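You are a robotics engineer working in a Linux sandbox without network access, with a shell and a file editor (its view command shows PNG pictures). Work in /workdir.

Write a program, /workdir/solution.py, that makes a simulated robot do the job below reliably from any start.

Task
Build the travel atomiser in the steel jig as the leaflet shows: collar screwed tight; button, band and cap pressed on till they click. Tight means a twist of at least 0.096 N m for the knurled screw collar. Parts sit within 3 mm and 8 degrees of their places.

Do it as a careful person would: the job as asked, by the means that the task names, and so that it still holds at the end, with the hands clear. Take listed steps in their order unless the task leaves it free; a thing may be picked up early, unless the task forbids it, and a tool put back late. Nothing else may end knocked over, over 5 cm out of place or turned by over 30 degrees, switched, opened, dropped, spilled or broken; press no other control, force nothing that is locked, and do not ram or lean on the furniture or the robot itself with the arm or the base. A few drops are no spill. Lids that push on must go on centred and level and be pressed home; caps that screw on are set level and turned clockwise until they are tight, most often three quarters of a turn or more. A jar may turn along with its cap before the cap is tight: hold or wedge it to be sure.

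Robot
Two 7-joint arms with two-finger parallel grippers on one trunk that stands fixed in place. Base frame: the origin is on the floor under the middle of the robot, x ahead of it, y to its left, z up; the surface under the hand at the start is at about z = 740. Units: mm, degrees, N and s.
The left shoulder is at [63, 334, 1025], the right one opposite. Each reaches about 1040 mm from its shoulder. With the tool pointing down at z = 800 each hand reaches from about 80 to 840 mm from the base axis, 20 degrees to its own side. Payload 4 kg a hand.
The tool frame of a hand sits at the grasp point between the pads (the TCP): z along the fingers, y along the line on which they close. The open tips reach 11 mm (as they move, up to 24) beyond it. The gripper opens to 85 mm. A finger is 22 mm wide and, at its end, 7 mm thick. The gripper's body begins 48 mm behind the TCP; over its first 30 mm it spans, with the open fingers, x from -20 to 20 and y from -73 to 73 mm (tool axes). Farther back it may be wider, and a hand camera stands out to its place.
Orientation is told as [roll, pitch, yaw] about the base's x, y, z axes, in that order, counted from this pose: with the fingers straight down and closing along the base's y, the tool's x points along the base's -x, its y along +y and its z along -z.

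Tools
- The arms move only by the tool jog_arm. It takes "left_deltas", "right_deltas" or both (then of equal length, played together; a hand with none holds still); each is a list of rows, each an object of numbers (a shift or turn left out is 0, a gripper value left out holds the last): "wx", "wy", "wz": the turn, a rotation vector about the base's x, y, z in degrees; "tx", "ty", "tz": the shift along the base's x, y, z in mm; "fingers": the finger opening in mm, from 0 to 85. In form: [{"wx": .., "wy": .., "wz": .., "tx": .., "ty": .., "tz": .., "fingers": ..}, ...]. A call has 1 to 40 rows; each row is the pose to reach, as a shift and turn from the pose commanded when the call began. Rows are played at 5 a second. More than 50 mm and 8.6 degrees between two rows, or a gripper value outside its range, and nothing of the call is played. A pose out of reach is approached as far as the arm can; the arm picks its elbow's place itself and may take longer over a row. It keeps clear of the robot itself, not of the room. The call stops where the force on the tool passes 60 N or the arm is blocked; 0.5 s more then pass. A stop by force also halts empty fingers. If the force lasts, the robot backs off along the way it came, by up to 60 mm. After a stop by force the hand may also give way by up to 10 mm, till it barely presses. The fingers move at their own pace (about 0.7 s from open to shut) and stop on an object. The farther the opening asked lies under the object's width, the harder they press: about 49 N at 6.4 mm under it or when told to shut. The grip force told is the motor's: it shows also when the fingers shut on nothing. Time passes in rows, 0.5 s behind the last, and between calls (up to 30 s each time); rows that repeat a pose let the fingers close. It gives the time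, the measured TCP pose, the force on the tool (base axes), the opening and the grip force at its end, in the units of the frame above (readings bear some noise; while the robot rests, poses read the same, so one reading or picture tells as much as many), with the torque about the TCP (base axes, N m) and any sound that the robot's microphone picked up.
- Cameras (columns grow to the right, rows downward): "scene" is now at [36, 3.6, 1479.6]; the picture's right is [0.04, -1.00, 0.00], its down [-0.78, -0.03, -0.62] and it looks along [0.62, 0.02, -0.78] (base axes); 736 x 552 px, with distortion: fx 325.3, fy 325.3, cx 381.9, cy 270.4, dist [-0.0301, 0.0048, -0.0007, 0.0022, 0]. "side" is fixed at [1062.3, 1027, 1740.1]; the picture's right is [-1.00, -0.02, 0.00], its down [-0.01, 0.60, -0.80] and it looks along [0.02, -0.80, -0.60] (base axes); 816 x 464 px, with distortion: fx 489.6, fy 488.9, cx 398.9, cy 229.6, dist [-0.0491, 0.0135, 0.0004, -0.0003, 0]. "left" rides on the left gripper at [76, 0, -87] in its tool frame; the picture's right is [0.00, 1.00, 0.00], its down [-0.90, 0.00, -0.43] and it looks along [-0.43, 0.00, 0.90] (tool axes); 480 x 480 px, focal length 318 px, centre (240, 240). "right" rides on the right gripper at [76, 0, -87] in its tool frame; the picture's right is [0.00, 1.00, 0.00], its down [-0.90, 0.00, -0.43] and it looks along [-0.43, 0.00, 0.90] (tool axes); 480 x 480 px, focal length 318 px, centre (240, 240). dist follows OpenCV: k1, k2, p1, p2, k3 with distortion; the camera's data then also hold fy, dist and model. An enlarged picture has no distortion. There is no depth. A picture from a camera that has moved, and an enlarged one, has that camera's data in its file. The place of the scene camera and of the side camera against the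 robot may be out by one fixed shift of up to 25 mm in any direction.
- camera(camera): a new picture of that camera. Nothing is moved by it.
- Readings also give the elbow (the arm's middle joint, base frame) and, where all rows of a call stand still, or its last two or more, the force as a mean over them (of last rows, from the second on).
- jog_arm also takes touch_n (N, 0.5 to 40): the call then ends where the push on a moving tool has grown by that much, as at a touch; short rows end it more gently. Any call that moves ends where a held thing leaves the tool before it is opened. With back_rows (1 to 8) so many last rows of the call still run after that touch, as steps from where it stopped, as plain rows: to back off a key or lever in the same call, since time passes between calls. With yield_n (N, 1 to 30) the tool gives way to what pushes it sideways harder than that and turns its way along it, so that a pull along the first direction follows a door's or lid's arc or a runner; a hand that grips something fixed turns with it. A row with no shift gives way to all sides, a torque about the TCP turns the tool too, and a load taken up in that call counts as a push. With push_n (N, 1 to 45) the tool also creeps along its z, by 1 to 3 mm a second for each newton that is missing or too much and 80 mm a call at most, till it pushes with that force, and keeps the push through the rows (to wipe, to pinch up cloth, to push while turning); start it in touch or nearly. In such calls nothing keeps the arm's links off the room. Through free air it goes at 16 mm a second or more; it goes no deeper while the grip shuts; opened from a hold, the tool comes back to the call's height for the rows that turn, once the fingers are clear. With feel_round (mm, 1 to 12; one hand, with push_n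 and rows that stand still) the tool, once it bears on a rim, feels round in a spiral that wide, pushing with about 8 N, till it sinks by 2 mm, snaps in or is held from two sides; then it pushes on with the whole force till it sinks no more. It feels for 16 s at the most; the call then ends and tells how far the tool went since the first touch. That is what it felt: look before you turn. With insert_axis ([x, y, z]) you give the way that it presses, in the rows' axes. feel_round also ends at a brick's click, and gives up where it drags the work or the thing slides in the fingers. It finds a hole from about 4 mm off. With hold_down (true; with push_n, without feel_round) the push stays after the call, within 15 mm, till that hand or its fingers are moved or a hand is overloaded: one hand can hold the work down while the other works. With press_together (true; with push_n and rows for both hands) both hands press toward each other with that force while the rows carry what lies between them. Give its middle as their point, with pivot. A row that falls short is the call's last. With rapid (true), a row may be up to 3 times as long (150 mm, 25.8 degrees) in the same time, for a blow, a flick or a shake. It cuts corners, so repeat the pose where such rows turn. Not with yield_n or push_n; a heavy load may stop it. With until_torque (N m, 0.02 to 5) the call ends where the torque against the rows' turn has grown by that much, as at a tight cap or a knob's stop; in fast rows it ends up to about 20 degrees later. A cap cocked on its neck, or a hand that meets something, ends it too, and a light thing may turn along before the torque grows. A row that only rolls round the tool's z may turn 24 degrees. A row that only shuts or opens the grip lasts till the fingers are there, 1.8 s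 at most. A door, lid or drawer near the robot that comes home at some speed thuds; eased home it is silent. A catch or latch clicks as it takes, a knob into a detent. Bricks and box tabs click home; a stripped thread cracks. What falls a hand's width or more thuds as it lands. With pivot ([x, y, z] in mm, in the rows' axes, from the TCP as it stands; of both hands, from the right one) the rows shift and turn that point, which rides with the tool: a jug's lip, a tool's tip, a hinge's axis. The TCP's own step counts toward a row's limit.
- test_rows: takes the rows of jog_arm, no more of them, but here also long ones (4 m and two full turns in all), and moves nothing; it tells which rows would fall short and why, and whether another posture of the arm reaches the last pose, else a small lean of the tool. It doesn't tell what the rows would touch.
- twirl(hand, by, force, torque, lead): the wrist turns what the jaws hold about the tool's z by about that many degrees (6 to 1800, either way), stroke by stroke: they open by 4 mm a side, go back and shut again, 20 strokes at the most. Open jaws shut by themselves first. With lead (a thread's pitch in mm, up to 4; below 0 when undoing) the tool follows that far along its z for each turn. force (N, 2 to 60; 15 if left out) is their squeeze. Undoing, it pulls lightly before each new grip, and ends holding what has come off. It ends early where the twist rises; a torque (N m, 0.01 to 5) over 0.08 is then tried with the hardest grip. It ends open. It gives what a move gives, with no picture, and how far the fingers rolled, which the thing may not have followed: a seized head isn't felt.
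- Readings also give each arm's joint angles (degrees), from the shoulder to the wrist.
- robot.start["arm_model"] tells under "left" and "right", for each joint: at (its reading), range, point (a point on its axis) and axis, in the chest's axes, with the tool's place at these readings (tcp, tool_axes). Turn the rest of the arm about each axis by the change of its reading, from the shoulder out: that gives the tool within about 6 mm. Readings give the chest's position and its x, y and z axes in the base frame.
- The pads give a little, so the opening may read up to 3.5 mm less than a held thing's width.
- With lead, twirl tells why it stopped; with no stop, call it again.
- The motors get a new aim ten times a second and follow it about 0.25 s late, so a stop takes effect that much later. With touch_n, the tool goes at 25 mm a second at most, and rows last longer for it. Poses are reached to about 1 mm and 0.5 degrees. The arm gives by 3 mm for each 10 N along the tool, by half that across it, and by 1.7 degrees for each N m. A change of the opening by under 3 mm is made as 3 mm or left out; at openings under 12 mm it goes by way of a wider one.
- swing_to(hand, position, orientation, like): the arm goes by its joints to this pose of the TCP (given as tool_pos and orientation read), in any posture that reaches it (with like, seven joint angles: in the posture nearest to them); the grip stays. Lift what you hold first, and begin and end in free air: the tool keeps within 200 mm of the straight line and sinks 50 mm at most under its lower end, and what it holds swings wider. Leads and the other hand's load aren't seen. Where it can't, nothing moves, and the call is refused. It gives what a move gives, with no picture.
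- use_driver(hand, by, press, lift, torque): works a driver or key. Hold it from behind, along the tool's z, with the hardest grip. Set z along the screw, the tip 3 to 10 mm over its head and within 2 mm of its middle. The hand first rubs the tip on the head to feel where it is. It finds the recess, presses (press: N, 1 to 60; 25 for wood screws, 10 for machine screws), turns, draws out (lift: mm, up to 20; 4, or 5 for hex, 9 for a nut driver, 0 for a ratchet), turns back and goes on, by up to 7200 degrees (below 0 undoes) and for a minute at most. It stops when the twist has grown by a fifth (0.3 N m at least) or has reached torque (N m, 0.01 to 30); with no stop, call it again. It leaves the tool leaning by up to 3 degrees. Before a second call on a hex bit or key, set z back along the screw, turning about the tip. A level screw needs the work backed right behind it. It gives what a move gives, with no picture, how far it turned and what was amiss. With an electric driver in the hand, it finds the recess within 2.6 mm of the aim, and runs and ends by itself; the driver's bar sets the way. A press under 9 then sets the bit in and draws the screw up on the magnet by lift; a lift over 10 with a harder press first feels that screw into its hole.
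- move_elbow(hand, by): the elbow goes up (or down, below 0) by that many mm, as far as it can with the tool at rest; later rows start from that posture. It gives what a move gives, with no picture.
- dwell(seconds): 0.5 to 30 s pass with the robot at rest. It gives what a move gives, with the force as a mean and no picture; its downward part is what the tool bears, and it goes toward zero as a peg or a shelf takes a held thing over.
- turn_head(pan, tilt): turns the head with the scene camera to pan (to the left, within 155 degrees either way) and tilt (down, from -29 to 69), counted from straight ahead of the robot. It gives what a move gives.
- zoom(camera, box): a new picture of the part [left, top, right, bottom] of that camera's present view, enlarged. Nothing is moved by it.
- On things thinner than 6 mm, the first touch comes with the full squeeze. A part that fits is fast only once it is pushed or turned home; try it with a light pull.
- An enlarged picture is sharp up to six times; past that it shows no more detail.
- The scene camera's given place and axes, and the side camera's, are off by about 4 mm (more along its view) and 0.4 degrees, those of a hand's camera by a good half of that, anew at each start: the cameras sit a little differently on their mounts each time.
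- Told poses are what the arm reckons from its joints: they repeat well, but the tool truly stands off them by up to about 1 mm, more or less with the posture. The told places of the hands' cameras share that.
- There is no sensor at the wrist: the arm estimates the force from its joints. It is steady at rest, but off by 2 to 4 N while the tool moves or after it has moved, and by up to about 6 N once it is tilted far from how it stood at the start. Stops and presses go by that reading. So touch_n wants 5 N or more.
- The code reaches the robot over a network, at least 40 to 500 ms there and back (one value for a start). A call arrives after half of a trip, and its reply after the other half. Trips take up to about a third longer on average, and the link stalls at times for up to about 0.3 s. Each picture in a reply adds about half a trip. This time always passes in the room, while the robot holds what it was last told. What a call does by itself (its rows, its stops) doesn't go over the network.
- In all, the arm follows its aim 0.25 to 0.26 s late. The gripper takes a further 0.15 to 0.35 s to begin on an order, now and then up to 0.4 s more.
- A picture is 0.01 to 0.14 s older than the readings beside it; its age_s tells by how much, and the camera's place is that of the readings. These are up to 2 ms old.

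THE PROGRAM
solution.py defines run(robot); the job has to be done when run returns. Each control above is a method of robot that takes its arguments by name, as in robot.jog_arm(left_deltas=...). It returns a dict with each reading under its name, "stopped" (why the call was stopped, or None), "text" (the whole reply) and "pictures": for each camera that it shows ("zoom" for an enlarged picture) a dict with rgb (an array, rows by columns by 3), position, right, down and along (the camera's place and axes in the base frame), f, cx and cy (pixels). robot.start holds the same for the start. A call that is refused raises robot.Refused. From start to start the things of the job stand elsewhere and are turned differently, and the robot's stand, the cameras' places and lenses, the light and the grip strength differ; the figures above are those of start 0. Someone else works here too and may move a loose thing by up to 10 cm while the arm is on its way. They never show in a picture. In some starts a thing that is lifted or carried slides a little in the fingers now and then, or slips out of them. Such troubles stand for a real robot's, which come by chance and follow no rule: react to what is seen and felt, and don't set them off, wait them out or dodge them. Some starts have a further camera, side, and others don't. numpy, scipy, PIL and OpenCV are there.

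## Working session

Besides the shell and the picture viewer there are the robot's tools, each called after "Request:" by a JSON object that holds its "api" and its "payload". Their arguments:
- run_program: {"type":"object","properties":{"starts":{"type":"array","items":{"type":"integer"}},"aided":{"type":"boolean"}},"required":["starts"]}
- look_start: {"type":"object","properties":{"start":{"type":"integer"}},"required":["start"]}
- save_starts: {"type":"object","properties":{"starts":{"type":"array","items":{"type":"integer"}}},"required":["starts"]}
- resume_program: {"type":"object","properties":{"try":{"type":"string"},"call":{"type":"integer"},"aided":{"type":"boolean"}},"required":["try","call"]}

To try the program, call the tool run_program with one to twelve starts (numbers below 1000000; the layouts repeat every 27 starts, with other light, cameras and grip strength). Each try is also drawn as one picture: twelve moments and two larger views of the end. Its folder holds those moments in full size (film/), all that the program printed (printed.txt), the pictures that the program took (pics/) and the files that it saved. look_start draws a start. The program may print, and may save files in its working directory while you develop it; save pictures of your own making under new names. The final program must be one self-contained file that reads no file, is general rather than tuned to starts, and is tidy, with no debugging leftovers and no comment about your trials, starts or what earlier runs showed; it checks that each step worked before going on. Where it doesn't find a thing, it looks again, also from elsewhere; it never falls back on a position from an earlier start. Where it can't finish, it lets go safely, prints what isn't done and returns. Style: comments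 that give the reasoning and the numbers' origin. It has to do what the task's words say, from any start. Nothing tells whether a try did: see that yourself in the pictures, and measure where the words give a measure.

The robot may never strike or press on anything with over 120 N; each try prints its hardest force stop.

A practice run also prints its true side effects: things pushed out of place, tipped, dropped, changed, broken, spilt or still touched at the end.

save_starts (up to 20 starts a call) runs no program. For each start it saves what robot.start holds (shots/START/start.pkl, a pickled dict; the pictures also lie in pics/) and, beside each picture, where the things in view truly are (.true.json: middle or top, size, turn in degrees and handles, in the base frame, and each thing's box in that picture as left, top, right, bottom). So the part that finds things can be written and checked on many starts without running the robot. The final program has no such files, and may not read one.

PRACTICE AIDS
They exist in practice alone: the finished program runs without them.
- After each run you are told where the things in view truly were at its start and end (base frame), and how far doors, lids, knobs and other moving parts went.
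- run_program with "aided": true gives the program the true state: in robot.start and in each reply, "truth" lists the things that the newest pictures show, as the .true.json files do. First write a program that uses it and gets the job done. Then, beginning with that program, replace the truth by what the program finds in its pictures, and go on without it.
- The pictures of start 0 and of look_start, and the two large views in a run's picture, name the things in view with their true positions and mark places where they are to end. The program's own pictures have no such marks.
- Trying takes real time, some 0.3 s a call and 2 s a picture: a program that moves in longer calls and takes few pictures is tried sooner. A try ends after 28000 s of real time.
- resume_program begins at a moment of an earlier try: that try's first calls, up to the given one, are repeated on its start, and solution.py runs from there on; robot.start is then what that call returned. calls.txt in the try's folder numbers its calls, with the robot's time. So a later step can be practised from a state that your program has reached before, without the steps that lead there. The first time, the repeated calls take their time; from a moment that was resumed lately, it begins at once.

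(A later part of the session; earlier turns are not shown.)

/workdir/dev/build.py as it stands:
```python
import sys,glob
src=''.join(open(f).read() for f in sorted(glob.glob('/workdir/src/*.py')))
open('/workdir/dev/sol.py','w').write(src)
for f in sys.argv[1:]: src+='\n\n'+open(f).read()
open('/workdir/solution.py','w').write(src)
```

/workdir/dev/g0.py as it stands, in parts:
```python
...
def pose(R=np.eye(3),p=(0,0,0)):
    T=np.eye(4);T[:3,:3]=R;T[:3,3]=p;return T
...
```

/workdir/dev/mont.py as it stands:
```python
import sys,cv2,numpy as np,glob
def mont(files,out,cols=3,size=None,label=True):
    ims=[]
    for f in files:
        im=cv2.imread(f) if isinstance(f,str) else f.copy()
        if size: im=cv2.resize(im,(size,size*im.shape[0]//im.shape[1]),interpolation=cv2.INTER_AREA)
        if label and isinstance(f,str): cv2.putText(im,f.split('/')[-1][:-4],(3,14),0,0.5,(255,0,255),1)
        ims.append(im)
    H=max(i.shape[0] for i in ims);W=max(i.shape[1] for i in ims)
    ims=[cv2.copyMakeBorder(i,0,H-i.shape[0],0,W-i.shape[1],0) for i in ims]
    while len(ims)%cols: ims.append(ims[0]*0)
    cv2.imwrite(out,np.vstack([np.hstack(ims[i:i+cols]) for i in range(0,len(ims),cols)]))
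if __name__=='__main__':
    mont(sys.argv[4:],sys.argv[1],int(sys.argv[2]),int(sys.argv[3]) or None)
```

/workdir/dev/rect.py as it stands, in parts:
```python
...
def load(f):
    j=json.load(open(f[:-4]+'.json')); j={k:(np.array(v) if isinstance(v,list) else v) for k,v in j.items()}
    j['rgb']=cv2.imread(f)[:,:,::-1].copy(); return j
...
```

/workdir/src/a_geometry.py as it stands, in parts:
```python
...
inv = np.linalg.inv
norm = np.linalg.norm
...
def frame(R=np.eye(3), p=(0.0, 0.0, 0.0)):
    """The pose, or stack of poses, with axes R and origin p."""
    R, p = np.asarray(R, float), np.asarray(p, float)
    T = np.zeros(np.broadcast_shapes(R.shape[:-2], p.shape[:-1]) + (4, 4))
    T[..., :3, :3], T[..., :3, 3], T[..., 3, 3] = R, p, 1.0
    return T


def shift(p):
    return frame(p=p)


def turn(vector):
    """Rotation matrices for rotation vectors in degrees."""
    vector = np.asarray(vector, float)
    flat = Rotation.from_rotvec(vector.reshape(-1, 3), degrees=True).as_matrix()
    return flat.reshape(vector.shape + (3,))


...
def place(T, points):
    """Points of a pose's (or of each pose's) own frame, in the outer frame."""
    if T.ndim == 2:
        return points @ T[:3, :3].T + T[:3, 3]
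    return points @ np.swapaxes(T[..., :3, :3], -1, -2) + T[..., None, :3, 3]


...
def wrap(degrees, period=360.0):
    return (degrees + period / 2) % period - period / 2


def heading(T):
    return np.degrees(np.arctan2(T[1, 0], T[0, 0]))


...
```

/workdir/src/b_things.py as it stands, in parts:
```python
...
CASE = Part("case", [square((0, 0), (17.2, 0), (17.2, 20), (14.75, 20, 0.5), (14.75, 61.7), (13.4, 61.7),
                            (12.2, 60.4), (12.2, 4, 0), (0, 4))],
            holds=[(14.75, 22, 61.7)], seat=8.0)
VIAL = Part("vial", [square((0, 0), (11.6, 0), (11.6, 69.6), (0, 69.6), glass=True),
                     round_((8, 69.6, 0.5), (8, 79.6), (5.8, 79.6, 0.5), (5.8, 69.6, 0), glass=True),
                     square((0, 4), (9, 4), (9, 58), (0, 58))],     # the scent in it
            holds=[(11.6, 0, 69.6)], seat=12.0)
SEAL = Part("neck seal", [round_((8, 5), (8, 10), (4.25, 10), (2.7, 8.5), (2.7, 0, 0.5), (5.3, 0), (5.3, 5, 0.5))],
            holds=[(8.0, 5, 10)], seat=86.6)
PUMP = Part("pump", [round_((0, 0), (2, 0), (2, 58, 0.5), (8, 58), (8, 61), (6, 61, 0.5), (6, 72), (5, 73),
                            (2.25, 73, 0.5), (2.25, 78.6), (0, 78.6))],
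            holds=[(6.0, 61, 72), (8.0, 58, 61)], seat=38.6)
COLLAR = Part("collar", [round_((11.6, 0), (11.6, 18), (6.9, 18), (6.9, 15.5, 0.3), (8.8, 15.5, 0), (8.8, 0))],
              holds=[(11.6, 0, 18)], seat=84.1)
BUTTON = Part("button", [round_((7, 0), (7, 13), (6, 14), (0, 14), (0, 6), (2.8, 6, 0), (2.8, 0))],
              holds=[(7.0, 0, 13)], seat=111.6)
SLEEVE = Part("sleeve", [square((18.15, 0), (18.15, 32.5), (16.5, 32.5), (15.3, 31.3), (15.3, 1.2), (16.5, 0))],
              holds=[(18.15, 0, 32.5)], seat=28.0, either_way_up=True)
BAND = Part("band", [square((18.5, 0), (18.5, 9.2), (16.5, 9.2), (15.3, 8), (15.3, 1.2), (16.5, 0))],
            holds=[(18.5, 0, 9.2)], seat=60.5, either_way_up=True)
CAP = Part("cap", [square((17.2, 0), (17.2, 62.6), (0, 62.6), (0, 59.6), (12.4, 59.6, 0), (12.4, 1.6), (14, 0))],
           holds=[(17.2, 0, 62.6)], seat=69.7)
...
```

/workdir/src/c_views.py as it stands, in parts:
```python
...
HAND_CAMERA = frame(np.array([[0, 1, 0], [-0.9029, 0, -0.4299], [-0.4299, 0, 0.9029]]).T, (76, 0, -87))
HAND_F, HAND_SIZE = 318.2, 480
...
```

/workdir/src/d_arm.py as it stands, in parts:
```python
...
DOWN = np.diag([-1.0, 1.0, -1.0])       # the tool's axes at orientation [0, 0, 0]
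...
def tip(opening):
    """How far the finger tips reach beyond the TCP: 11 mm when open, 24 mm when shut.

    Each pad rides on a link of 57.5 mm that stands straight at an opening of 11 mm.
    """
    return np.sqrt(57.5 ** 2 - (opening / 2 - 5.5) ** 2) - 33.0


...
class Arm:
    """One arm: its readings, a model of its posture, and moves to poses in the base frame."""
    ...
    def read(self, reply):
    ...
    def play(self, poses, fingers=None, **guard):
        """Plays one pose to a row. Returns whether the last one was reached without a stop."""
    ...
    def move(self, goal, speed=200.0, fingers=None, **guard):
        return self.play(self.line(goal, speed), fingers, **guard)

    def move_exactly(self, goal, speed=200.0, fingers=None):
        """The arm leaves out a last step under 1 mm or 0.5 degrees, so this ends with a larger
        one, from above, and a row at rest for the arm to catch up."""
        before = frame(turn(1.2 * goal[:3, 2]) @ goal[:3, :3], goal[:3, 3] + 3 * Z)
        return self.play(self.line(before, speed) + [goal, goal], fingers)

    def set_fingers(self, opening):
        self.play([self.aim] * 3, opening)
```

View /workdir/tmp/a.png

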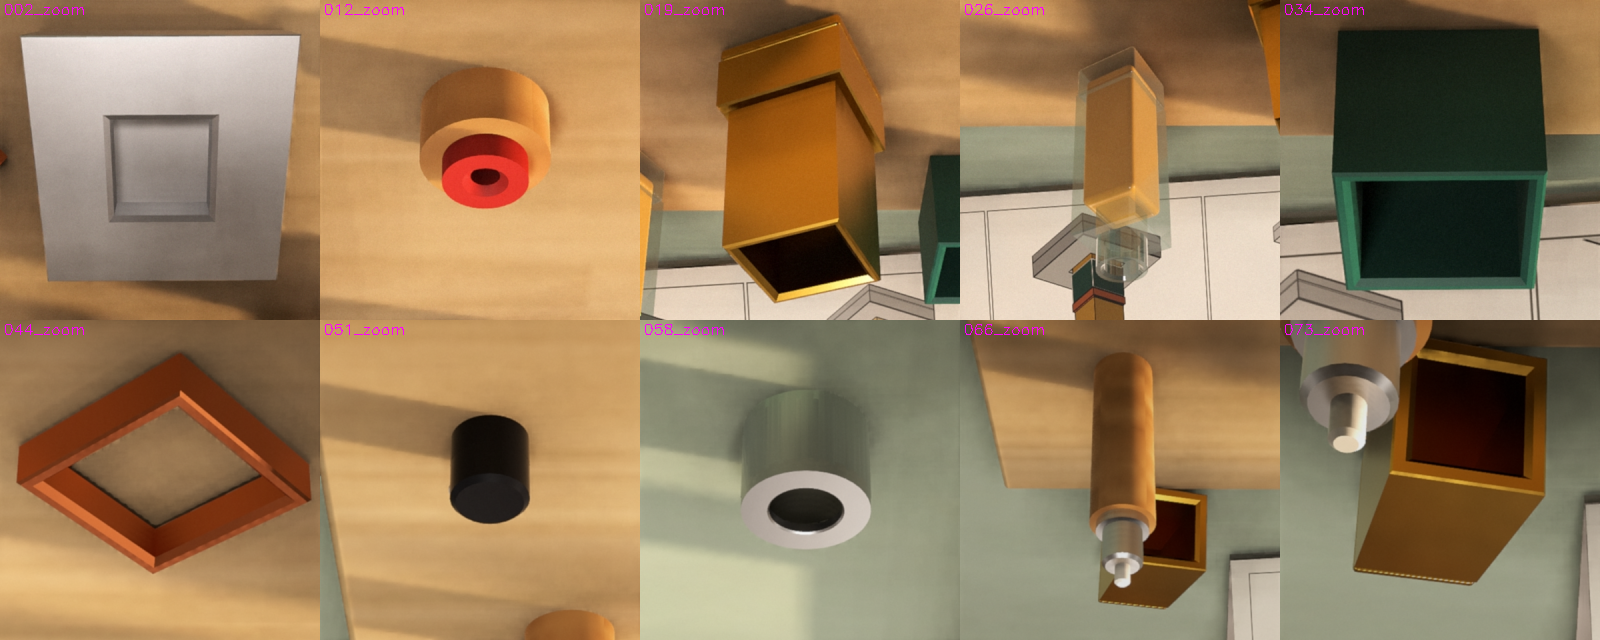

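```bash
cd /workdir && cat > dev/xlib.py <<'EOF'
np.set_printoptions(precision=1,suppress=True,linewidth=160)
KEY={'case':CASE,'vial':VIAL,'seal':SEAL,'pump':PUMP,'collar':COLLAR,'button':BUTTON,'sleeve':SLEEVE,'band':BAND,'cap':CAP}
class Spy:
    """wraps robot, remembers truth"""
    def __init__(s,r):
        s.r=r; s.start=r.start; s.Refused=r.Refused; s.truth={}; s.note(r.start)
    def note(s,rep):
        for t in rep.get('truth',[]) or []: s.truth[t['name'].split()[-1]]=t
        s.last=rep; return rep
    def __getattr__(s,n):
        f=getattr(s.r,n); return lambda *a,**k:s.note(f(*a,**k))
def extra(text):
    known=('t:','left_','right_','chest','head','left joints','right joints')
    return [l for l in text.split('\n') if not l.startswith(known)]
def brief(a,tag=''):
    print('  ',tag,'p',a.pose[:3,3],'F',a.force,'T',a.torque.round(3).tolist(),'w',a.width,a.stopped or '',extra(a.text) or '')
def tool(p,yaw,pitch=0): return frame(turn(Z*yaw)@DOWN@turn(Y*pitch),p)
def spin_to(a,yaw,p):
    cur=heading(a.aim@frame(DOWN)); mid=120*a.sign
    cur=mid+wrap(cur-mid); yaw=mid+wrap(yaw-mid); p0=a.aim[:3,3]
    n=int(max(1,np.ceil(abs(yaw-cur)/8),np.ceil(norm(p-p0)/40)))
    a.play([tool(p0+(p-p0)*s,cur+(yaw-cur)*s) for s in np.arange(1,n+1)/n])
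def zoom_at(a,P,half):
    T=a.pose@HAND_CAMERA; q=place(inv(T),np.array(P,float)); u=240+HAND_F*q[:2]/q[2]; h=min(240,max(40,HAND_F*half/q[2]))
    u=np.clip(u,h,480-h)
    return a.robot.zoom(camera=a.side,box=[float(x) for x in (*(u-h),*(u+h))])
def tr(r,*names):
    for n in names:
        t=r.truth[n]; print('   truth',n,{k:v for k,v in t.items() if k not in('name','box','boxes','size')})
EOF
cat > dev/x1.py <<'EOF'
JP=np.array([615,10,752.])
def pick(a,p,yaw,half,tipz,squeeze=3,up=130):
    P=np.r_[p[:2],tipz+tip(2*half)]
    a.move(shift(Z*(max(0,960-a.aim[2,3])))@a.aim)
    spin_to(a,yaw,np.r_[p[:2],960]); a.move_exactly(tool(P+30*Z,yaw),fingers=2*half+14); a.move_exactly(tool(P,yaw),100)
    a.set_fingers(max(0,2*half-squeeze)); brief(a,'grip')
    a.move(tool(P+8*Z,yaw),25); brief(a,'lift')
    a.move(tool(np.r_[p[:2],960],yaw))
def put(a,yaw,half,tipz,before,touch=8,over=3):
    P=np.r_[JP[:2],tipz+tip(2*half)]
    spin_to(a,yaw,np.r_[P[:2],960]); a.move_exactly(tool(P+before*Z,yaw)); brief(a,'hover')
    zoom_at(a,P-Z*50,60)
    a.move(tool(P-over*Z,yaw),25,touch_n=touch); brief(a,'down (want %.1f)'%P[2])
    zoom_at(a,P-Z*30,45)
def leave(a,half):
    a.set_fingers(2*half+12); a.move(shift(Z*40)@a.aim,100); zoom_at(a,JP+Z*70,60); a.move(shift(Z*(960-a.aim[2,3]))@a.aim)
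def run(robot):
    r=Spy(robot); L,R=Arm(r,'left'),Arm(r,'right')
    R.move(tool(np.array([450,-400,1080.]),0))
    print('case'); pick(L,np.array([689,126.]),113,14.75,752+35); put(L,90,14.75,760+35,22); leave(L,14.75); tr(r,'case')
    print('vial'); pick(L,np.array([728,67.]),121,11.6,752+60); put(L,90,11.6,764+60,65); leave(L,11.6); tr(r,'vial','case')
    print('seal'); pick(L,np.array([585,110.]),90,8,765); put(L,90,8,752+86.6+6,12); tr(r,'seal')
    for i in range(4):
        L.move(shift(-Z*3)@L.aim,25); brief(L,'press'); r.camera(camera='left'); tr(r,'seal')
    L.move(shift(Z*8)@L.aim,25)
    leave(L,8); tr(r,'seal','vial','case')
EOF
python dev/build.py dev/xlib.py dev/x1.py
```

```text
(no output)
```

Request:
{"api": "run_program", "payload": {"starts": [8], "aided": true}}

```text
start 8: the program ran to its end; ended at 82 s after 58 calls; force stops 0; side effects: none; picture: runs/008_start8/film.png
truly, at the start (base frame, mm): square atomiser case middle [689.0, 126.0, 783.0], turned 113.0 degrees; square refill vial middle [728.0, 67.0, 792.0], turned 31.0 degrees; neck seal middle [585.0, 110.0, 764.0], turned -90.0 degrees; atomiser pump middle [690.0, -160.0, 795.0], turned -90.0 degrees; leather case sleeve middle [742.0, 183.0, 768.0], turned -90.0 degrees; knurled screw collar middle [633.0, -248.0, 749.0], turned -144.0 degrees; spray button middle [624.0, -178.0, 759.0], turned 15.0 degrees; copper trim band middle [614.0, -77.0, 756.0], turned 40.0 degrees; tall atomiser cap middle [786.0, -148.0, 763.0], turned -12.0 degrees; steel atomiser jig middle [615.0, 10.0, 764.0], turned -90.0 degrees; atomiser parts board middle [645.0, 10.0, 777.0], turned -90.0 degrees
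truly, at the end (base frame, mm): square atomiser case middle [616.0, 9.0, 791.0], turned 90.0 degrees; square refill vial middle [616.0, 10.0, 804.0], turned 0.0 degrees; neck seal middle [608.0, 36.0, 781.0], turned -86.0 degrees; atomiser pump middle [690.0, -160.0, 795.0], turned -90.0 degrees; leather case sleeve middle [742.0, 183.0, 768.0], turned -90.0 degrees; knurled screw collar middle [633.0, -248.0, 749.0], turned -144.0 degrees; spray button middle [624.0, -178.0, 759.0], turned 15.0 degrees; copper trim band middle [614.0, -77.0, 756.0], turned 40.0 degrees; tall atomiser cap middle [786.0, -148.0, 763.0], turned -12.0 degrees; steel atomiser jig middle [615.0, 10.0, 764.0], turned -90.0 degrees; atomiser parts board middle [645.0, 10.0, 777.0], turned -90.0 degrees; atomiser leaflet middle [894.0, 114.0, 873.0], turned -84.0 degrees
case
   grip p [689.3 126.2 811. ] F [1.7 1.8 0.2] T [-0.38, 0.36, -0.06] w 29.3  
   lift p [689.2 126.3 818.8] F [-0.6  2.5  0.8] T [-0.38, -0.1, -0.08] w 29.3  
   hover p [615.2   9.9 840.5] F [-2.2  2.4  1. ] T [-0.47, -0.29, 0.09] w 29.3  
   down (want 818.8) p [615.1  10.1 818.6] F [-1.   2.8  6.7] T [-0.32, 0.1, 0.14] w 29.3  
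   truth case {'centre': [616.0, 10.0, 791.0], 'yaw': 90.0, 'tilt': 0, 'foot_top_z': [760.0, 822.0]}
vial
   grip p [728.   66.1 835.8] F [0.8 3.  1.1] T [-0.54, 0.19, 0.02] w 22.8  
   lift p [727.9  66.2 843.4] F [0.5 2.9 0.3] T [-0.45, 0.05, -0.04] w 22.8  
   hover p [615.1  10.3 912.9] F [0.2 3.  0. ] T [-0.68, 0.16, 0.07] w 22.8  
   down (want 848.2) p [615.2   9.9 847.6] F [1.  1.4 6.1] T [-0.3, 0.35, 0.05] w 22.8  
   truth vial {'centre': [616.0, 10.0, 804.0], 'yaw': 0.0, 'tilt': 0, 'foot_top_z': [764.0, 844.0]}
   truth case {'centre': [616.0, 10.0, 791.0], 'yaw': 90.0, 'tilt': 0, 'foot_top_z': [760.0, 822.0]}
seal
   grip p [585.4 110.2 790.1] F [-1.4  4.9  1.8] T [-0.94, -0.11, -0.04] w 12.5  
   lift p [585.2 110.6 798.2] F [-0.9  2.2  1.9] T [-0.38, -0.06, 0.04] w 12.5  
   hover p [614.6  10.1 880.9] F [0.3 3.7 0.4] T [-0.64, 0.18, 0.0] w 14.0  
   down (want 869.0) p [615.2   9.9 868. ] F [0.2 1.4 4. ] T [-0.29, 0.15, 0.0] w 14.0  
   truth seal {'centre': [608.0, 36.0, 781.0], 'yaw': -86.0, 'tilt': 0, 'foot_top_z': [776.0, 786.0]}
   press p [615.7  10.  867.8] F [0.3 1.9 8. ] T [-0.31, 0.11, -0.01] w 14.0  
   truth seal {'centre': [608.0, 36.0, 781.0], 'yaw': -86.0, 'tilt': 0, 'foot_top_z': [776.0, 786.0]}
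   press p [615.7   9.7 868.1] F [ 0.2  2.1 11.2] T [-0.23, 0.34, -0.11] w 11.2  
   truth seal {'centre': [608.0, 36.0, 781.0], 'yaw': -86.0, 'tilt': 0, 'foot_top_z': [776.0, 786.0]}
   press p [616.    9.4 867.9] F [-1.1  2.8 14.9] T [-0.24, 0.36, -0.11] w 11.2  
   truth seal {'centre': [608.0, 36.0, 781.0], 'yaw': -86.0, 'tilt': 0, 'foot_top_z': [776.0, 786.0]}
   press p [616.3   9.2 867.9] F [-2.1  3.6 19. ] T [-0.21, 0.45, -0.09] w 11.2  
   truth seal {'centre': [608.0, 36.0, 781.0], 'yaw': -86.0, 'tilt': 0, 'foot_top_z': [776.0, 786.0]}
   truth seal {'centre': [608.0, 36.0, 781.0], 'yaw': -86.0, 'tilt': 0, 'foot_top_z': [776.0, 786.0]}
   truth vial {'centre': [616.0, 10.0, 804.0], 'yaw': 0.0, 'tilt': 0, 'foot_top_z': [764.0, 844.0]}
   truth case {'centre': [616.0, 9.0, 791.0], 'yaw': 90.0, 'tilt': 0, 'foot_top_z': [760.0, 822.0]}
```

```bash
cd /workdir && ls runs/008_start8/pics runs/008_start8/film| grep png | tr '\n' ' '; python dev/mont.py tmp/a.png 5 320 runs/008_start8/pics/*zoom.png; cat runs/008_start8/calls.txt | sed -n 36,58p | cut -c1-160
```

```text
00_0s.png 01_7s.png 02_21s.png 03_26s.png 04_32s.png 05_38s.png 06_52s.png 07_57s.png 08_64s.png 09_69s.png 10_80s.png 11_82s.png 000_left.png 000_right.png 000_scene.png 000_side.png 013_zoom.png 016_zoom.png 019_zoom.png 033_zoom.png 036_zoom.png 039_zoom.png 053_zoom.png 055_zoom.png 058_left.png 060_left.png 062_left.png 065_left.png 069_zoom.png 36 57.3 s jog_arm
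37 58.8 s jog_arm
38 60.6 s jog_arm
39 61.7 s jog_arm
40 64.2 s jog_arm
41 65.8 s jog_arm
42 67.3 s jog_arm
43 67.5 s zoom
44 69.0 s jog_arm
45 69.2 s zoom
46 70.2 s jog_arm
47 70.5 s camera
48 72.5 s jog_arm
49 72.7 s camera
50 73.7 s jog_arm
51 74.0 s camera
52 75.0 s jog_arm
53 75.2 s camera
54 76.5 s jog_arm
55 78.8 s jog_arm
56 80.0 s jog_arm
57 80.2 s zoom
58 81.4 s jog_arm
```

View /workdir/tmp/a.png

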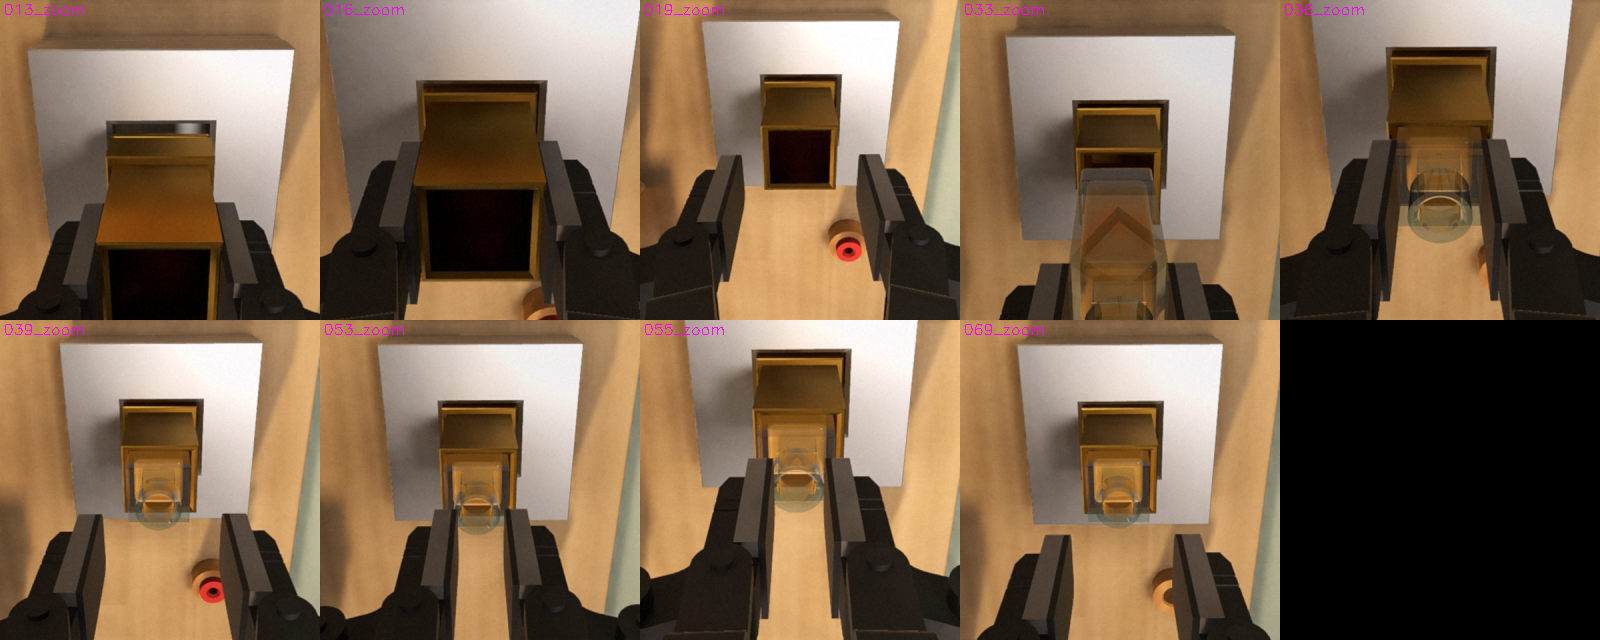

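```bash
cd /workdir && python - <<'EOF'
import re
s=open('dev/xlib.py').read()
s=s.replace("s.r=r; s.start=r.start;","s.r=r; s.start=dict(r.start); s.start.setdefault('arm_model',pickle.load(open('/workdir/shots/0/start.pkl','rb'))['arm_model']);")
s=s.replace("s.last=rep; return rep","if rep.get('stopped') or (extra(rep['text']) and 'left_tool_pos' in rep and rep is not s.r.start): print('      [%s] %s'%(rep.get('stopped'),extra(rep['text'])))\n        s.last=rep; return rep")
s=s.replace(",a.stopped or '',extra(a.text) or '')",",'gf',a.robot.last.get(a.side+'_gripper_force'))")
s='import pickle\n'+s
open('dev/xlib.py','w').write(s)
s=open('dev/x1.py').read()
s=s[:s.index('def run(')]
open('dev/xlib.py','a').write(s)
EOF
cat > dev/x1.py <<'EOF'
def run(robot):
    r=Spy(robot); L,R=Arm(r,'left'),Arm(r,'right'); a=L
    print(list(robot.start.keys()))
    p=np.array([585,110.]); yaw=90; P=np.r_[p,765+tip(16)]
    spin_to(a,yaw,np.r_[p[:2],960]); a.move_exactly(tool(P+30*Z,yaw),fingers=30); a.move_exactly(tool(P,yaw),100)
    zoom_at(a,P-Z*15,30); tr(r,'seal')
    a.set_fingers(11); brief(a,'grip'); zoom_at(a,P-Z*15,30)
    a.move(tool(P+8*Z,yaw),25); brief(a,'lift'); zoom_at(a,P-Z*7,30); tr(r,'seal')
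    a.move(tool(np.r_[p[:2],900],yaw),100); brief(a,'lift'); zoom_at(a,a.pose[:3,3]-Z*15,30); tr(r,'seal')
    P=np.r_[JP[:2],752+86.6+6+tip(16)]
    a.move_exactly(tool(P+14*Z,yaw),100); brief(a,'hover'); zoom_at(a,P-Z*15,30); tr(r,'seal')
    a.move(tool(P-3*Z,yaw),25,touch_n=6); brief(a,'down (want %.1f)'%P[2]); zoom_at(a,P-Z*15,30); tr(r,'seal')
    for i in range(5):
        L.move(shift(-Z*2)@L.aim,25); brief(L,'press'); zoom_at(a,P-Z*15,30); tr(r,'seal')
EOF
python dev/build.py dev/xlib.py dev/x1.py
```

```text
(no output)
```

Request:
{"api": "resume_program", "payload": {"try": "008_start8", "call": 33, "aided": true}}

```text
start 8: the program ran to its end; ended at 74 s after 24 calls; force stops 0; side effects: spray kit seal is still touched; picture: runs/009_start8/film.png
truly, at the start (base frame, mm): square atomiser case middle [689.0, 126.0, 783.0], turned 113.0 degrees; square refill vial middle [728.0, 67.0, 792.0], turned 31.0 degrees; neck seal middle [585.0, 110.0, 764.0], turned -90.0 degrees; atomiser pump middle [690.0, -160.0, 795.0], turned -90.0 degrees; leather case sleeve middle [742.0, 183.0, 768.0], turned -90.0 degrees; knurled screw collar middle [633.0, -248.0, 749.0], turned -144.0 degrees; spray button middle [624.0, -178.0, 759.0], turned 15.0 degrees; copper trim band middle [614.0, -77.0, 756.0], turned 40.0 degrees; tall atomiser cap middle [786.0, -148.0, 763.0], turned -12.0 degrees; steel atomiser jig middle [615.0, 10.0, 764.0], turned -90.0 degrees; atomiser parts board middle [645.0, 10.0, 777.0], turned -90.0 degrees
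truly, at the end (base frame, mm): square atomiser case middle [616.0, 10.0, 791.0], turned 90.0 degrees; square refill vial middle [617.0, 11.0, 804.0], turned 0.0 degrees; neck seal middle [616.0, 11.0, 844.0], turned -92.0 degrees; atomiser pump middle [690.0, -160.0, 795.0], turned -90.0 degrees; leather case sleeve middle [742.0, 183.0, 768.0], turned -90.0 degrees; knurled screw collar middle [633.0, -248.0, 749.0], turned -144.0 degrees; spray button middle [624.0, -178.0, 759.0], turned 15.0 degrees; copper trim band middle [614.0, -77.0, 756.0], turned 40.0 degrees; tall atomiser cap middle [786.0, -148.0, 763.0], turned -12.0 degrees; steel atomiser jig middle [615.0, 10.0, 764.0], turned -90.0 degrees; atomiser parts board middle [645.0, 10.0, 777.0], turned -90.0 degrees; atomiser leaflet middle [894.0, 114.0, 873.0], turned -84.0 degrees
xes', 'head pan, tilt', 'truth', 'pictures', 'arm_model']
   truth seal {'centre': [585.0, 110.0, 764.0], 'yaw': -90.0, 'tilt': 0, 'foot_top_z': [759.0, 769.0]}
   grip p [585.7 109.  789.2] F [-0.2  2.9  3.2] T [-0.46, -0.01, -0.02] w 12.0 gf 5.3
   lift p [585.2 109.2 796.8] F [1.6 1.9 1.1] T [-0.47, 0.34, -0.09] w 12.0 gf 5.3
   truth seal {'centre': [586.0, 110.0, 772.0], 'yaw': -90.0, 'tilt': 0, 'foot_top_z': [767.0, 777.0]}
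   lift p [585.4 109.5 899.3] F [0.4 2.7 2. ] T [-0.5, 0.08, -0.11] w 12.0 gf 5.2
   truth seal {'centre': [586.0, 110.0, 874.0], 'yaw': -90.0, 'tilt': 0, 'foot_top_z': [869.0, 879.0]}
      [stopped in row 8 (left hand): the held thing left the tool; the commanded pose is now the measured one] ['stopped in row 8 (left hand): the held thing left the tool; the commanded pose is now the measured one']
   hover p [615.9   9.6 881.8] F [1.4 3.2 1.6] T [-0.49, 0.25, 0.03] w 10.4 gf 0.0
   truth seal {'centre': [616.0, 11.0, 846.0], 'yaw': -92.0, 'tilt': 12, 'foot_top_z': [839.0, 852.0]}
      [stopped in row 4 (left hand): the force on the tool changed by as much as was asked; the commanded pose now lies on the row's line, as far along as the tool got] ["stopped in row 4 (left hand): the force on the tool changed by as much as was asked; the commanded pose now lies on the row's line, as far along as the tool got"]
   down (want 869.0) p [615.7   9.4 874.4] F [-1.1  1.1  1.6] T [-0.3, -0.04, 0.01] w 10.4 gf 0.0
   truth seal {'centre': [616.0, 11.0, 845.0], 'yaw': -92.0, 'tilt': 5, 'foot_top_z': [839.0, 851.0]}
   press p [615.8   9.7 874.4] F [-0.9  1.4  3.5] T [-0.4, -0.02, 0.01] w 10.4 gf 0.5
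   truth seal {'centre': [616.0, 11.0, 845.0], 'yaw': -92.0, 'tilt': 6, 'foot_top_z': [839.0, 851.0]}
   press p [615.5   9.4 874.2] F [-1.   2.   5.7] T [-0.34, -0.05, 0.03] w 10.4 gf 0.7
   truth seal {'centre': [616.0, 11.0, 845.0], 'yaw': -92.0, 'tilt': 5, 'foot_top_z': [839.0, 851.0]}
   press p [615.8   9.3 873.5] F [-1.5  4.6  7.3] T [-0.88, 0.03, 0.04] w 10.4 gf 0.6
   truth seal {'centre': [616.0, 11.0, 845.0], 'yaw': -92.0, 'tilt': 4, 'foot_top_z': [839.0, 850.0]}
   press p [615.9   9.  873.3] F [-2.   4.9  9.8] T [-0.87, -0.02, 0.05] w 10.4 gf 0.7
   truth seal {'centre': [616.0, 11.0, 844.0], 'yaw': -92.0, 'tilt': 2, 'foot_top_z': [839.0, 850.0]}
   press p [616.    8.9 873.3] F [-1.9  5.6 12.3] T [-0.92, -0.02, 0.08] w 10.4 gf 0.1
   truth seal {'centre': [616.0, 11.0, 844.0], 'yaw': -92.0, 'tilt': 1, 'foot_top_z': [839.0, 849.0]}
```

```bash
cd /workdir && python dev/mont.py tmp/a.png 4 400 $(ls runs/009_start8/pics/*zoom.png | tail -11 | head -6)  $(ls runs/009_start8/pics/*zoom.png | tail -1)
```

```text
(no output)
```

View /workdir/tmp/a.png

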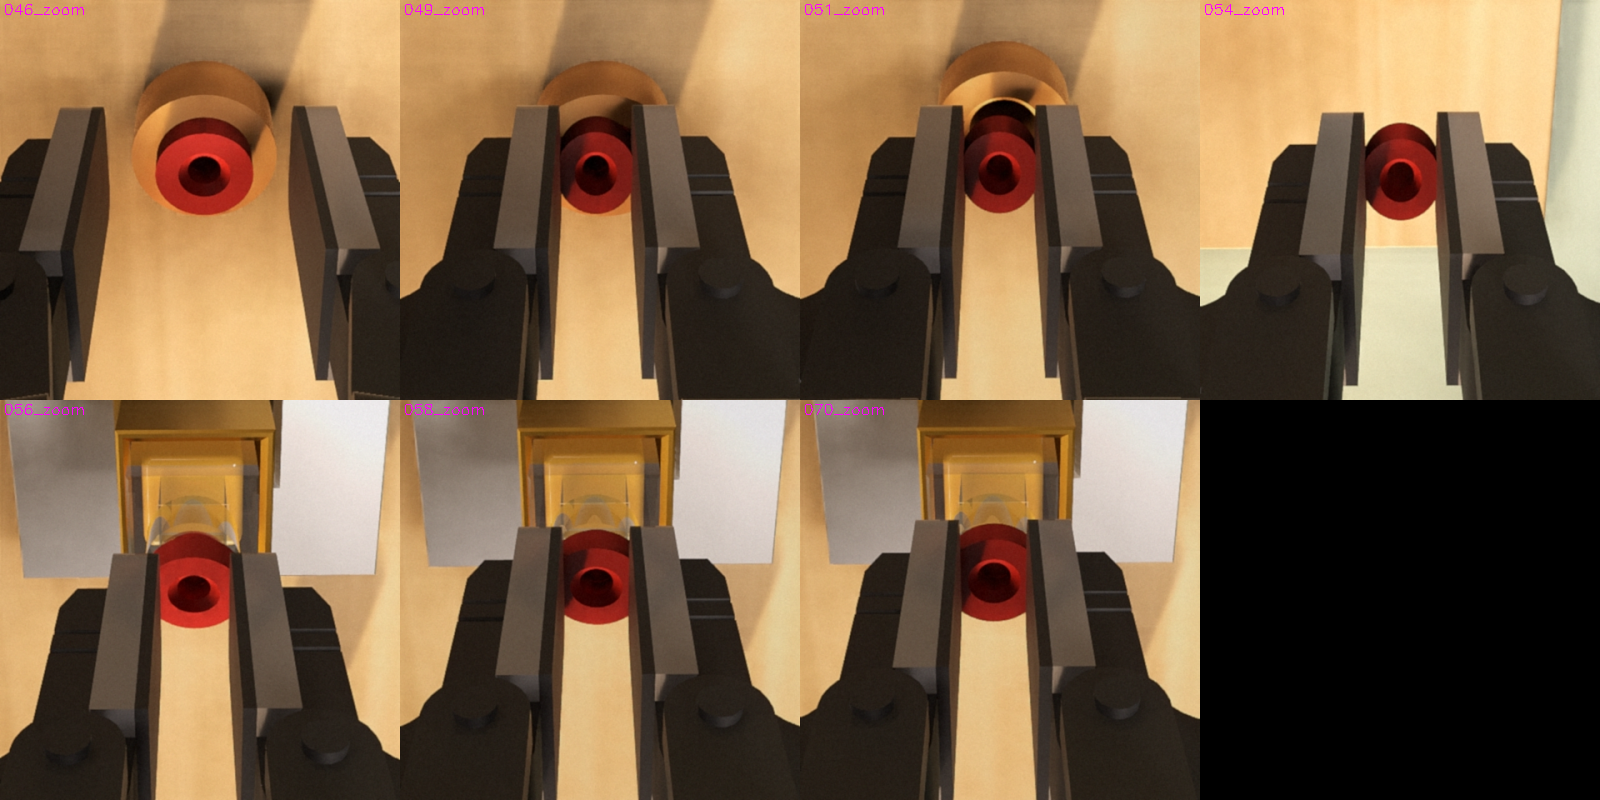

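```bash
cd /workdir && cat > dev/x1.py <<'EOF'
def run(robot):
    r=Spy(robot); L,R=Arm(r,'left'),Arm(r,'right'); a=L
    p=np.array([585,110.]); yaw=90; P=np.r_[p,764.6+tip(16)]
    spin_to(a,yaw,np.r_[p[:2],960]); a.move_exactly(tool(P+30*Z,yaw),fingers=30); a.move_exactly(tool(P,yaw),100)
    a.set_fingers(7); brief(a,'grip'); zoom_at(a,P-Z*15,25)
    a.move(tool(P+10*Z,yaw),25); brief(a,'lift'); zoom_at(a,a.pose[:3,3]-Z*15,25); tr(r,'seal')
    r.dwell(seconds=20); zoom_at(a,a.pose[:3,3]-Z*15,25); tr(r,'seal')
    a.move(tool(np.r_[p[:2],900],yaw),100); brief(a,'lift'); zoom_at(a,a.pose[:3,3]-Z*15,25); tr(r,'seal')
    P=np.r_[JP[:2],752+86.6+5.6+tip(16)]
    for i in range(3):
        a.move_exactly(tool(P+24*Z,yaw),100); brief(a,'hover'); zoom_at(a,a.pose[:3,3]-Z*15,25); tr(r,'seal')
        a.move(tool(np.r_[p[:2],900],yaw),100)
    a.move_exactly(tool(P+14*Z,yaw),100); brief(a,'hover'); zoom_at(a,P-Z*15,30); tr(r,'seal')
    a.move(tool(P-3*Z,yaw),25,touch_n=6); brief(a,'down (want %.1f)'%P[2]); zoom_at(a,P-Z*15,30); tr(r,'seal')
EOF
python dev/build.py dev/xlib.py dev/x1.py
```

```text
(no output)
```

Request:
{"api": "resume_program", "payload": {"try": "008_start8", "call": 33, "aided": true}}

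```text
start 8: the program ran to its end; ended at 102 s after 24 calls; force stops 0; side effects: spray kit seal is still touched; picture: runs/010_start8/film.png
truly, at the start (base frame, mm): square atomiser case middle [689.0, 126.0, 783.0], turned 113.0 degrees; square refill vial middle [728.0, 67.0, 792.0], turned 31.0 degrees; neck seal middle [585.0, 110.0, 764.0], turned -90.0 degrees; atomiser pump middle [690.0, -160.0, 795.0], turned -90.0 degrees; leather case sleeve middle [742.0, 183.0, 768.0], turned -90.0 degrees; knurled screw collar middle [633.0, -248.0, 749.0], turned -144.0 degrees; spray button middle [624.0, -178.0, 759.0], turned 15.0 degrees; copper trim band middle [614.0, -77.0, 756.0], turned 40.0 degrees; tall atomiser cap middle [786.0, -148.0, 763.0], turned -12.0 degrees; steel atomiser jig middle [615.0, 10.0, 764.0], turned -90.0 degrees; atomiser parts board middle [645.0, 10.0, 777.0], turned -90.0 degrees
truly, at the end (base frame, mm): square atomiser case middle [616.0, 10.0, 791.0], turned 90.0 degrees; square refill vial middle [616.0, 10.0, 804.0], turned 0.0 degrees; neck seal middle [616.0, 8.0, 848.0], turned -90.0 degrees; atomiser pump middle [690.0, -160.0, 795.0], turned -90.0 degrees; leather case sleeve middle [742.0, 183.0, 768.0], turned -90.0 degrees; knurled screw collar middle [633.0, -248.0, 749.0], turned -144.0 degrees; spray button middle [624.0, -178.0, 759.0], turned 15.0 degrees; copper trim band middle [614.0, -77.0, 756.0], turned 40.0 degrees; tall atomiser cap middle [786.0, -148.0, 763.0], turned -12.0 degrees; steel atomiser jig middle [615.0, 10.0, 764.0], turned -90.0 degrees; atomiser parts board middle [645.0, 10.0, 777.0], turned -90.0 degrees; atomiser leaflet middle [894.0, 114.0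, 873.0], turned -84.0 degrees
   grip p [585.7 109.3 788.7] F [-0.1  2.1  3.5] T [-0.44, 0.07, 0.07] w 9.7 gf 15.4
   lift p [585.4 109.9 798.5] F [2.4 2.7 1.8] T [-0.61, 0.42, -0.09] w 13.2 gf 1.8
   truth seal {'centre': [586.0, 109.0, 773.0], 'yaw': -90.0, 'tilt': 2, 'foot_top_z': [768.0, 779.0]}
   truth seal {'centre': [586.0, 109.0, 773.0], 'yaw': -90.0, 'tilt': 2, 'foot_top_z': [768.0, 778.0]}
   lift p [584.9 110.  899.4] F [1.6 3.2 0.7] T [-0.54, 0.35, 0.01] w 9.7 gf 15.1
   truth seal {'centre': [586.0, 109.0, 874.0], 'yaw': -90.0, 'tilt': 2, 'foot_top_z': [869.0, 880.0]}
   hover p [615.2  10.  891.7] F [0.9 3.6 2.2] T [-0.64, 0.19, 0.15] w 9.7 gf 14.6
   truth seal {'centre': [616.0, 9.0, 867.0], 'yaw': -90.0, 'tilt': 2, 'foot_top_z': [861.0, 872.0]}
   hover p [615.3   9.8 891.3] F [0.7 2.1 1.5] T [-0.36, 0.31, 0.07] w 9.7 gf 15.0
   truth seal {'centre': [616.0, 9.0, 866.0], 'yaw': -90.0, 'tilt': 2, 'foot_top_z': [861.0, 872.0]}
   hover p [615.5   9.1 891.3] F [0.2 4.7 0. ] T [-0.7, 0.13, 0.07] w 9.7 gf 15.1
   truth seal {'centre': [616.0, 9.0, 866.0], 'yaw': -90.0, 'tilt': 2, 'foot_top_z': [861.0, 871.0]}
   hover p [615.1   9.4 882.3] F [-0.3  2.1  1.5] T [-0.48, 0.07, -0.05] w 9.7 gf 14.5
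   truth seal {'centre': [616.0, 9.0, 857.0], 'yaw': -90.0, 'tilt': 2, 'foot_top_z': [852.0, 862.0]}
      [stopped in row 4 (left hand): the force on the tool changed by as much as was asked; the commanded pose now lies on the row's line, as far along as the tool got] ["stopped in row 4 (left hand): the force on the tool changed by as much as was asked; the commanded pose now lies on the row's line, as far along as the tool got"]
   down (want 868.6) p [615.9   9.  873.1] F [1.  2.9 3.9] T [-0.52, 0.25, -0.08] w 9.7 gf 14.9
   truth seal {'centre': [616.0, 8.0, 848.0], 'yaw': -90.0, 'tilt': 2, 'foot_top_z': [843.0, 853.0]}
```

```bash
cd /workdir && cat > dev/x1.py <<'EOF'
def run(robot):
    r=Spy(robot); L,R=Arm(r,'left'),Arm(r,'right'); a=L
    p=np.array([585,110.]); yaw=90; P=np.r_[p,764.9+tip(16)]
    spin_to(a,yaw,np.r_[p[:2],960]); a.move_exactly(tool(P+30*Z,yaw),fingers=30); a.move_exactly(tool(P,yaw),100)
    for ask in (13,12,11,9,7,5,3,0):
        a.set_fingers(24); a.play([a.aim],ask); out=[(a.width,r.last['left_gripper_force'])]
        for i in range(12):
            if i%4<2: a.play([a.aim])
            else: a.play([shift(Z*(2 if i%4==2 else -2))@a.aim])
            out.append((a.width,r.last['left_gripper_force']))
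        print(ask,' '.join('%.1f/%.0f'%o for o in out),r.last['t']); zoom_at(a,P-Z*15,25)
    a.set_fingers(24); a.move(shift(Z*40)@a.aim)
    for ask in (13,12,11,9,7,5,3,0):
        a.set_fingers(24); a.play([a.aim],ask); out=[(a.width,r.last['left_gripper_force'])]
        for i in range(6):
            a.play([a.aim]); out.append((a.width,r.last['left_gripper_force']))
        print('empty',ask,' '.join('%.1f/%.0f'%o for o in out))
EOF
python dev/build.py dev/xlib.py dev/x1.py
```

```text
(no output)
```

Request:
{"api": "resume_program", "payload": {"try": "008_start8", "call": 33, "aided": true}}

```text
start 8: the program ran to its end; ended at 249 s after 189 calls; force stops 0; side effects: none; picture: runs/011_start8/film.png
truly, at the start (base frame, mm): square atomiser case middle [689.0, 126.0, 783.0], turned 113.0 degrees; square refill vial middle [728.0, 67.0, 792.0], turned 31.0 degrees; neck seal middle [585.0, 110.0, 764.0], turned -90.0 degrees; atomiser pump middle [690.0, -160.0, 795.0], turned -90.0 degrees; leather case sleeve middle [742.0, 183.0, 768.0], turned -90.0 degrees; knurled screw collar middle [633.0, -248.0, 749.0], turned -144.0 degrees; spray button middle [624.0, -178.0, 759.0], turned 15.0 degrees; copper trim band middle [614.0, -77.0, 756.0], turned 40.0 degrees; tall atomiser cap middle [786.0, -148.0, 763.0], turned -12.0 degrees; steel atomiser jig middle [615.0, 10.0, 764.0], turned -90.0 degrees; atomiser parts board middle [645.0, 10.0, 777.0], turned -90.0 degrees
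truly, at the end (base frame, mm): square atomiser case middle [616.0, 10.0, 791.0], turned 90.0 degrees; square refill vial middle [616.0, 10.0, 804.0], turned 0.0 degrees; neck seal middle [586.0, 109.0, 764.0], turned -87.0 degrees; atomiser pump middle [690.0, -160.0, 795.0], turned -90.0 degrees; knurled screw collar middle [633.0, -248.0, 749.0], turned -144.0 degrees; spray button middle [624.0, -178.0, 759.0], turned 15.0 degrees; copper trim band middle [614.0, -77.0, 756.0], turned 40.0 degrees; tall atomiser cap middle [786.0, -148.0, 763.0], turned -12.0 degrees; steel atomiser jig middle [615.0, 10.0, 764.0], turned -90.0 degrees; atomiser parts board middle [645.0, 10.0, 777.0], turned -90.0 degrees; atomiser leaflet middle [894.0, 114.0, 873.0], turned -84.0 degrees
13 12.0/4 12.0/4 12.0/5 12.0/5 12.0/5 12.0/5 12.0/5 12.0/4 12.0/5 12.0/4 12.0/4 12.0/5 12.0/5 72.2
12 12.7/3 12.7/3 12.7/3 12.7/3 12.7/4 12.7/3 12.7/3 12.7/3 12.7/3 12.7/2 12.7/3 12.7/3 12.7/3 87.1
11 12.0/5 12.0/5 12.0/5 12.0/5 12.0/5 12.0/5 12.0/5 12.0/5 12.0/4 12.0/5 12.0/6 12.0/4 12.0/5 101.6
9 10.8/8 10.8/8 10.8/9 10.8/8 10.8/9 10.8/8 10.8/9 10.8/8 10.8/8 10.8/10 10.8/9 10.8/8 10.8/8 116.3
7 9.9/15 9.9/15 9.9/15 9.9/15 9.9/15 9.9/14 9.9/14 9.9/15 9.9/15 9.9/15 9.9/14 9.9/14 9.9/15 131.6
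5 8.8/23 8.8/23 8.8/22 8.8/23 8.8/24 8.8/24 8.8/23 8.8/23 8.8/23 8.8/23 8.8/23 8.8/23 8.8/23 146.9
3 8.4/30 8.4/31 8.4/30 8.4/31 8.4/31 8.4/30 8.4/30 8.4/31 8.4/30 8.4/30 8.4/30 8.4/30 8.4/31 161.9
0 8.0/43 8.0/42 8.0/42 8.0/43 8.0/42 8.0/43 8.0/43 8.0/43 8.0/43 8.0/42 8.0/43 8.0/43 8.0/43 176.5
empty 13 13.2/0 13.2/0 13.2/0 13.2/0 13.2/0 13.2/0 13.2/0
empty 12 12.0/0 12.0/0 12.0/0 12.0/0 12.0/0 12.0/0 12.0/0
empty 11 11.2/0 11.2/0 11.2/0 11.2/0 11.2/0 11.2/0 11.2/0
empty 9 8.4/0 8.4/0 8.4/0 8.4/0 8.4/0 8.4/0 8.4/0
empty 7 7.1/0 7.1/0 7.1/0 7.1/0 7.1/0 7.1/0 7.1/0
empty 5 4.1/0 4.1/0 4.1/0 4.1/0 4.1/0 4.1/0 4.1/0
empty 3 2.4/0 2.4/0 2.4/0 2.4/0 2.4/0 2.4/0 2.4/0
empty 0 0.0/32 0.0/32 0.0/32 0.0/32 0.0/32 0.0/31 0.0/32
```

```bash
cd /workdir && cat >> dev/xlib.py <<'EOF'
def C(r,n): return np.array(r.truth[n]['centre'])
def hover(a,name,onto,yaw,z):
    r=a.robot
    spin_to(a,yaw,np.r_[JP[:2],max(960,z+10)]); a.move_exactly(tool(np.r_[JP[:2],z],yaw)); 
    zoom_at(a,a.pose[:3,3]-Z*30,45); d=(C(r,onto)-C(r,name))*[1,1,0]; tr(r,name,onto)
    a.move_exactly(shift(d)@a.aim); zoom_at(a,a.pose[:3,3]-Z*30,45); tr(r,name); brief(a,'hover')
def steps(a,name,n,d,pics=()):
    for i in range(n):
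        a.move(shift(-Z*d)@a.aim,25); 
        if i in pics: zoom_at(a,a.pose[:3,3]-Z*20,35)
        print('    step z %.1f aim %.1f'%(a.pose[2,3],a.aim[2,3]),'F',a.force,'w',a.width,a.robot.truth[name]['foot_top_z'],a.robot.truth[name]['tilt'])
EOF
sed -i "s/print('      \[%s\] %s'%(rep.get('stopped'),extra(rep\['text'\])))/print('      >',[e[:130] for e in extra(rep['text'])])/" dev/xlib.py
cat > dev/x1.py <<'EOF'
def run(robot):
    r=Spy(robot); L,R=Arm(r,'left'),Arm(r,'right'); a=L
    print('seal'); pick(L,np.array([585,110.]),90,8,764.7,squeeze=11)
    hover(L,'seal','vial',90,752+86.6+5.7+24.5+12)
    L.move(shift(-Z*6)@L.aim,25); steps(L,'seal',6,2,(1,3,5))
    leave(L,8); tr(r,'seal','vial')
    L.move(tool(np.array([500,400,1050.]),90))
    print('pump'); spin_to(R,-90,np.array([600,-250,1000.])); pick(R,np.array([690,-160.]),-90,6,756+62)
    hover(R,'pump','seal',-90,849+62+24.5+4)
    R.move(shift(-Z*54)@R.aim,25,touch_n=6); brief(R,'in'); zoom_at(R,R.pose[:3,3]-Z*30,45); tr(r,'pump','seal')
    steps(R,'pump',6,2,(5,))
EOF
python dev/build.py dev/xlib.py dev/x1.py
```

```text
(no output)
```

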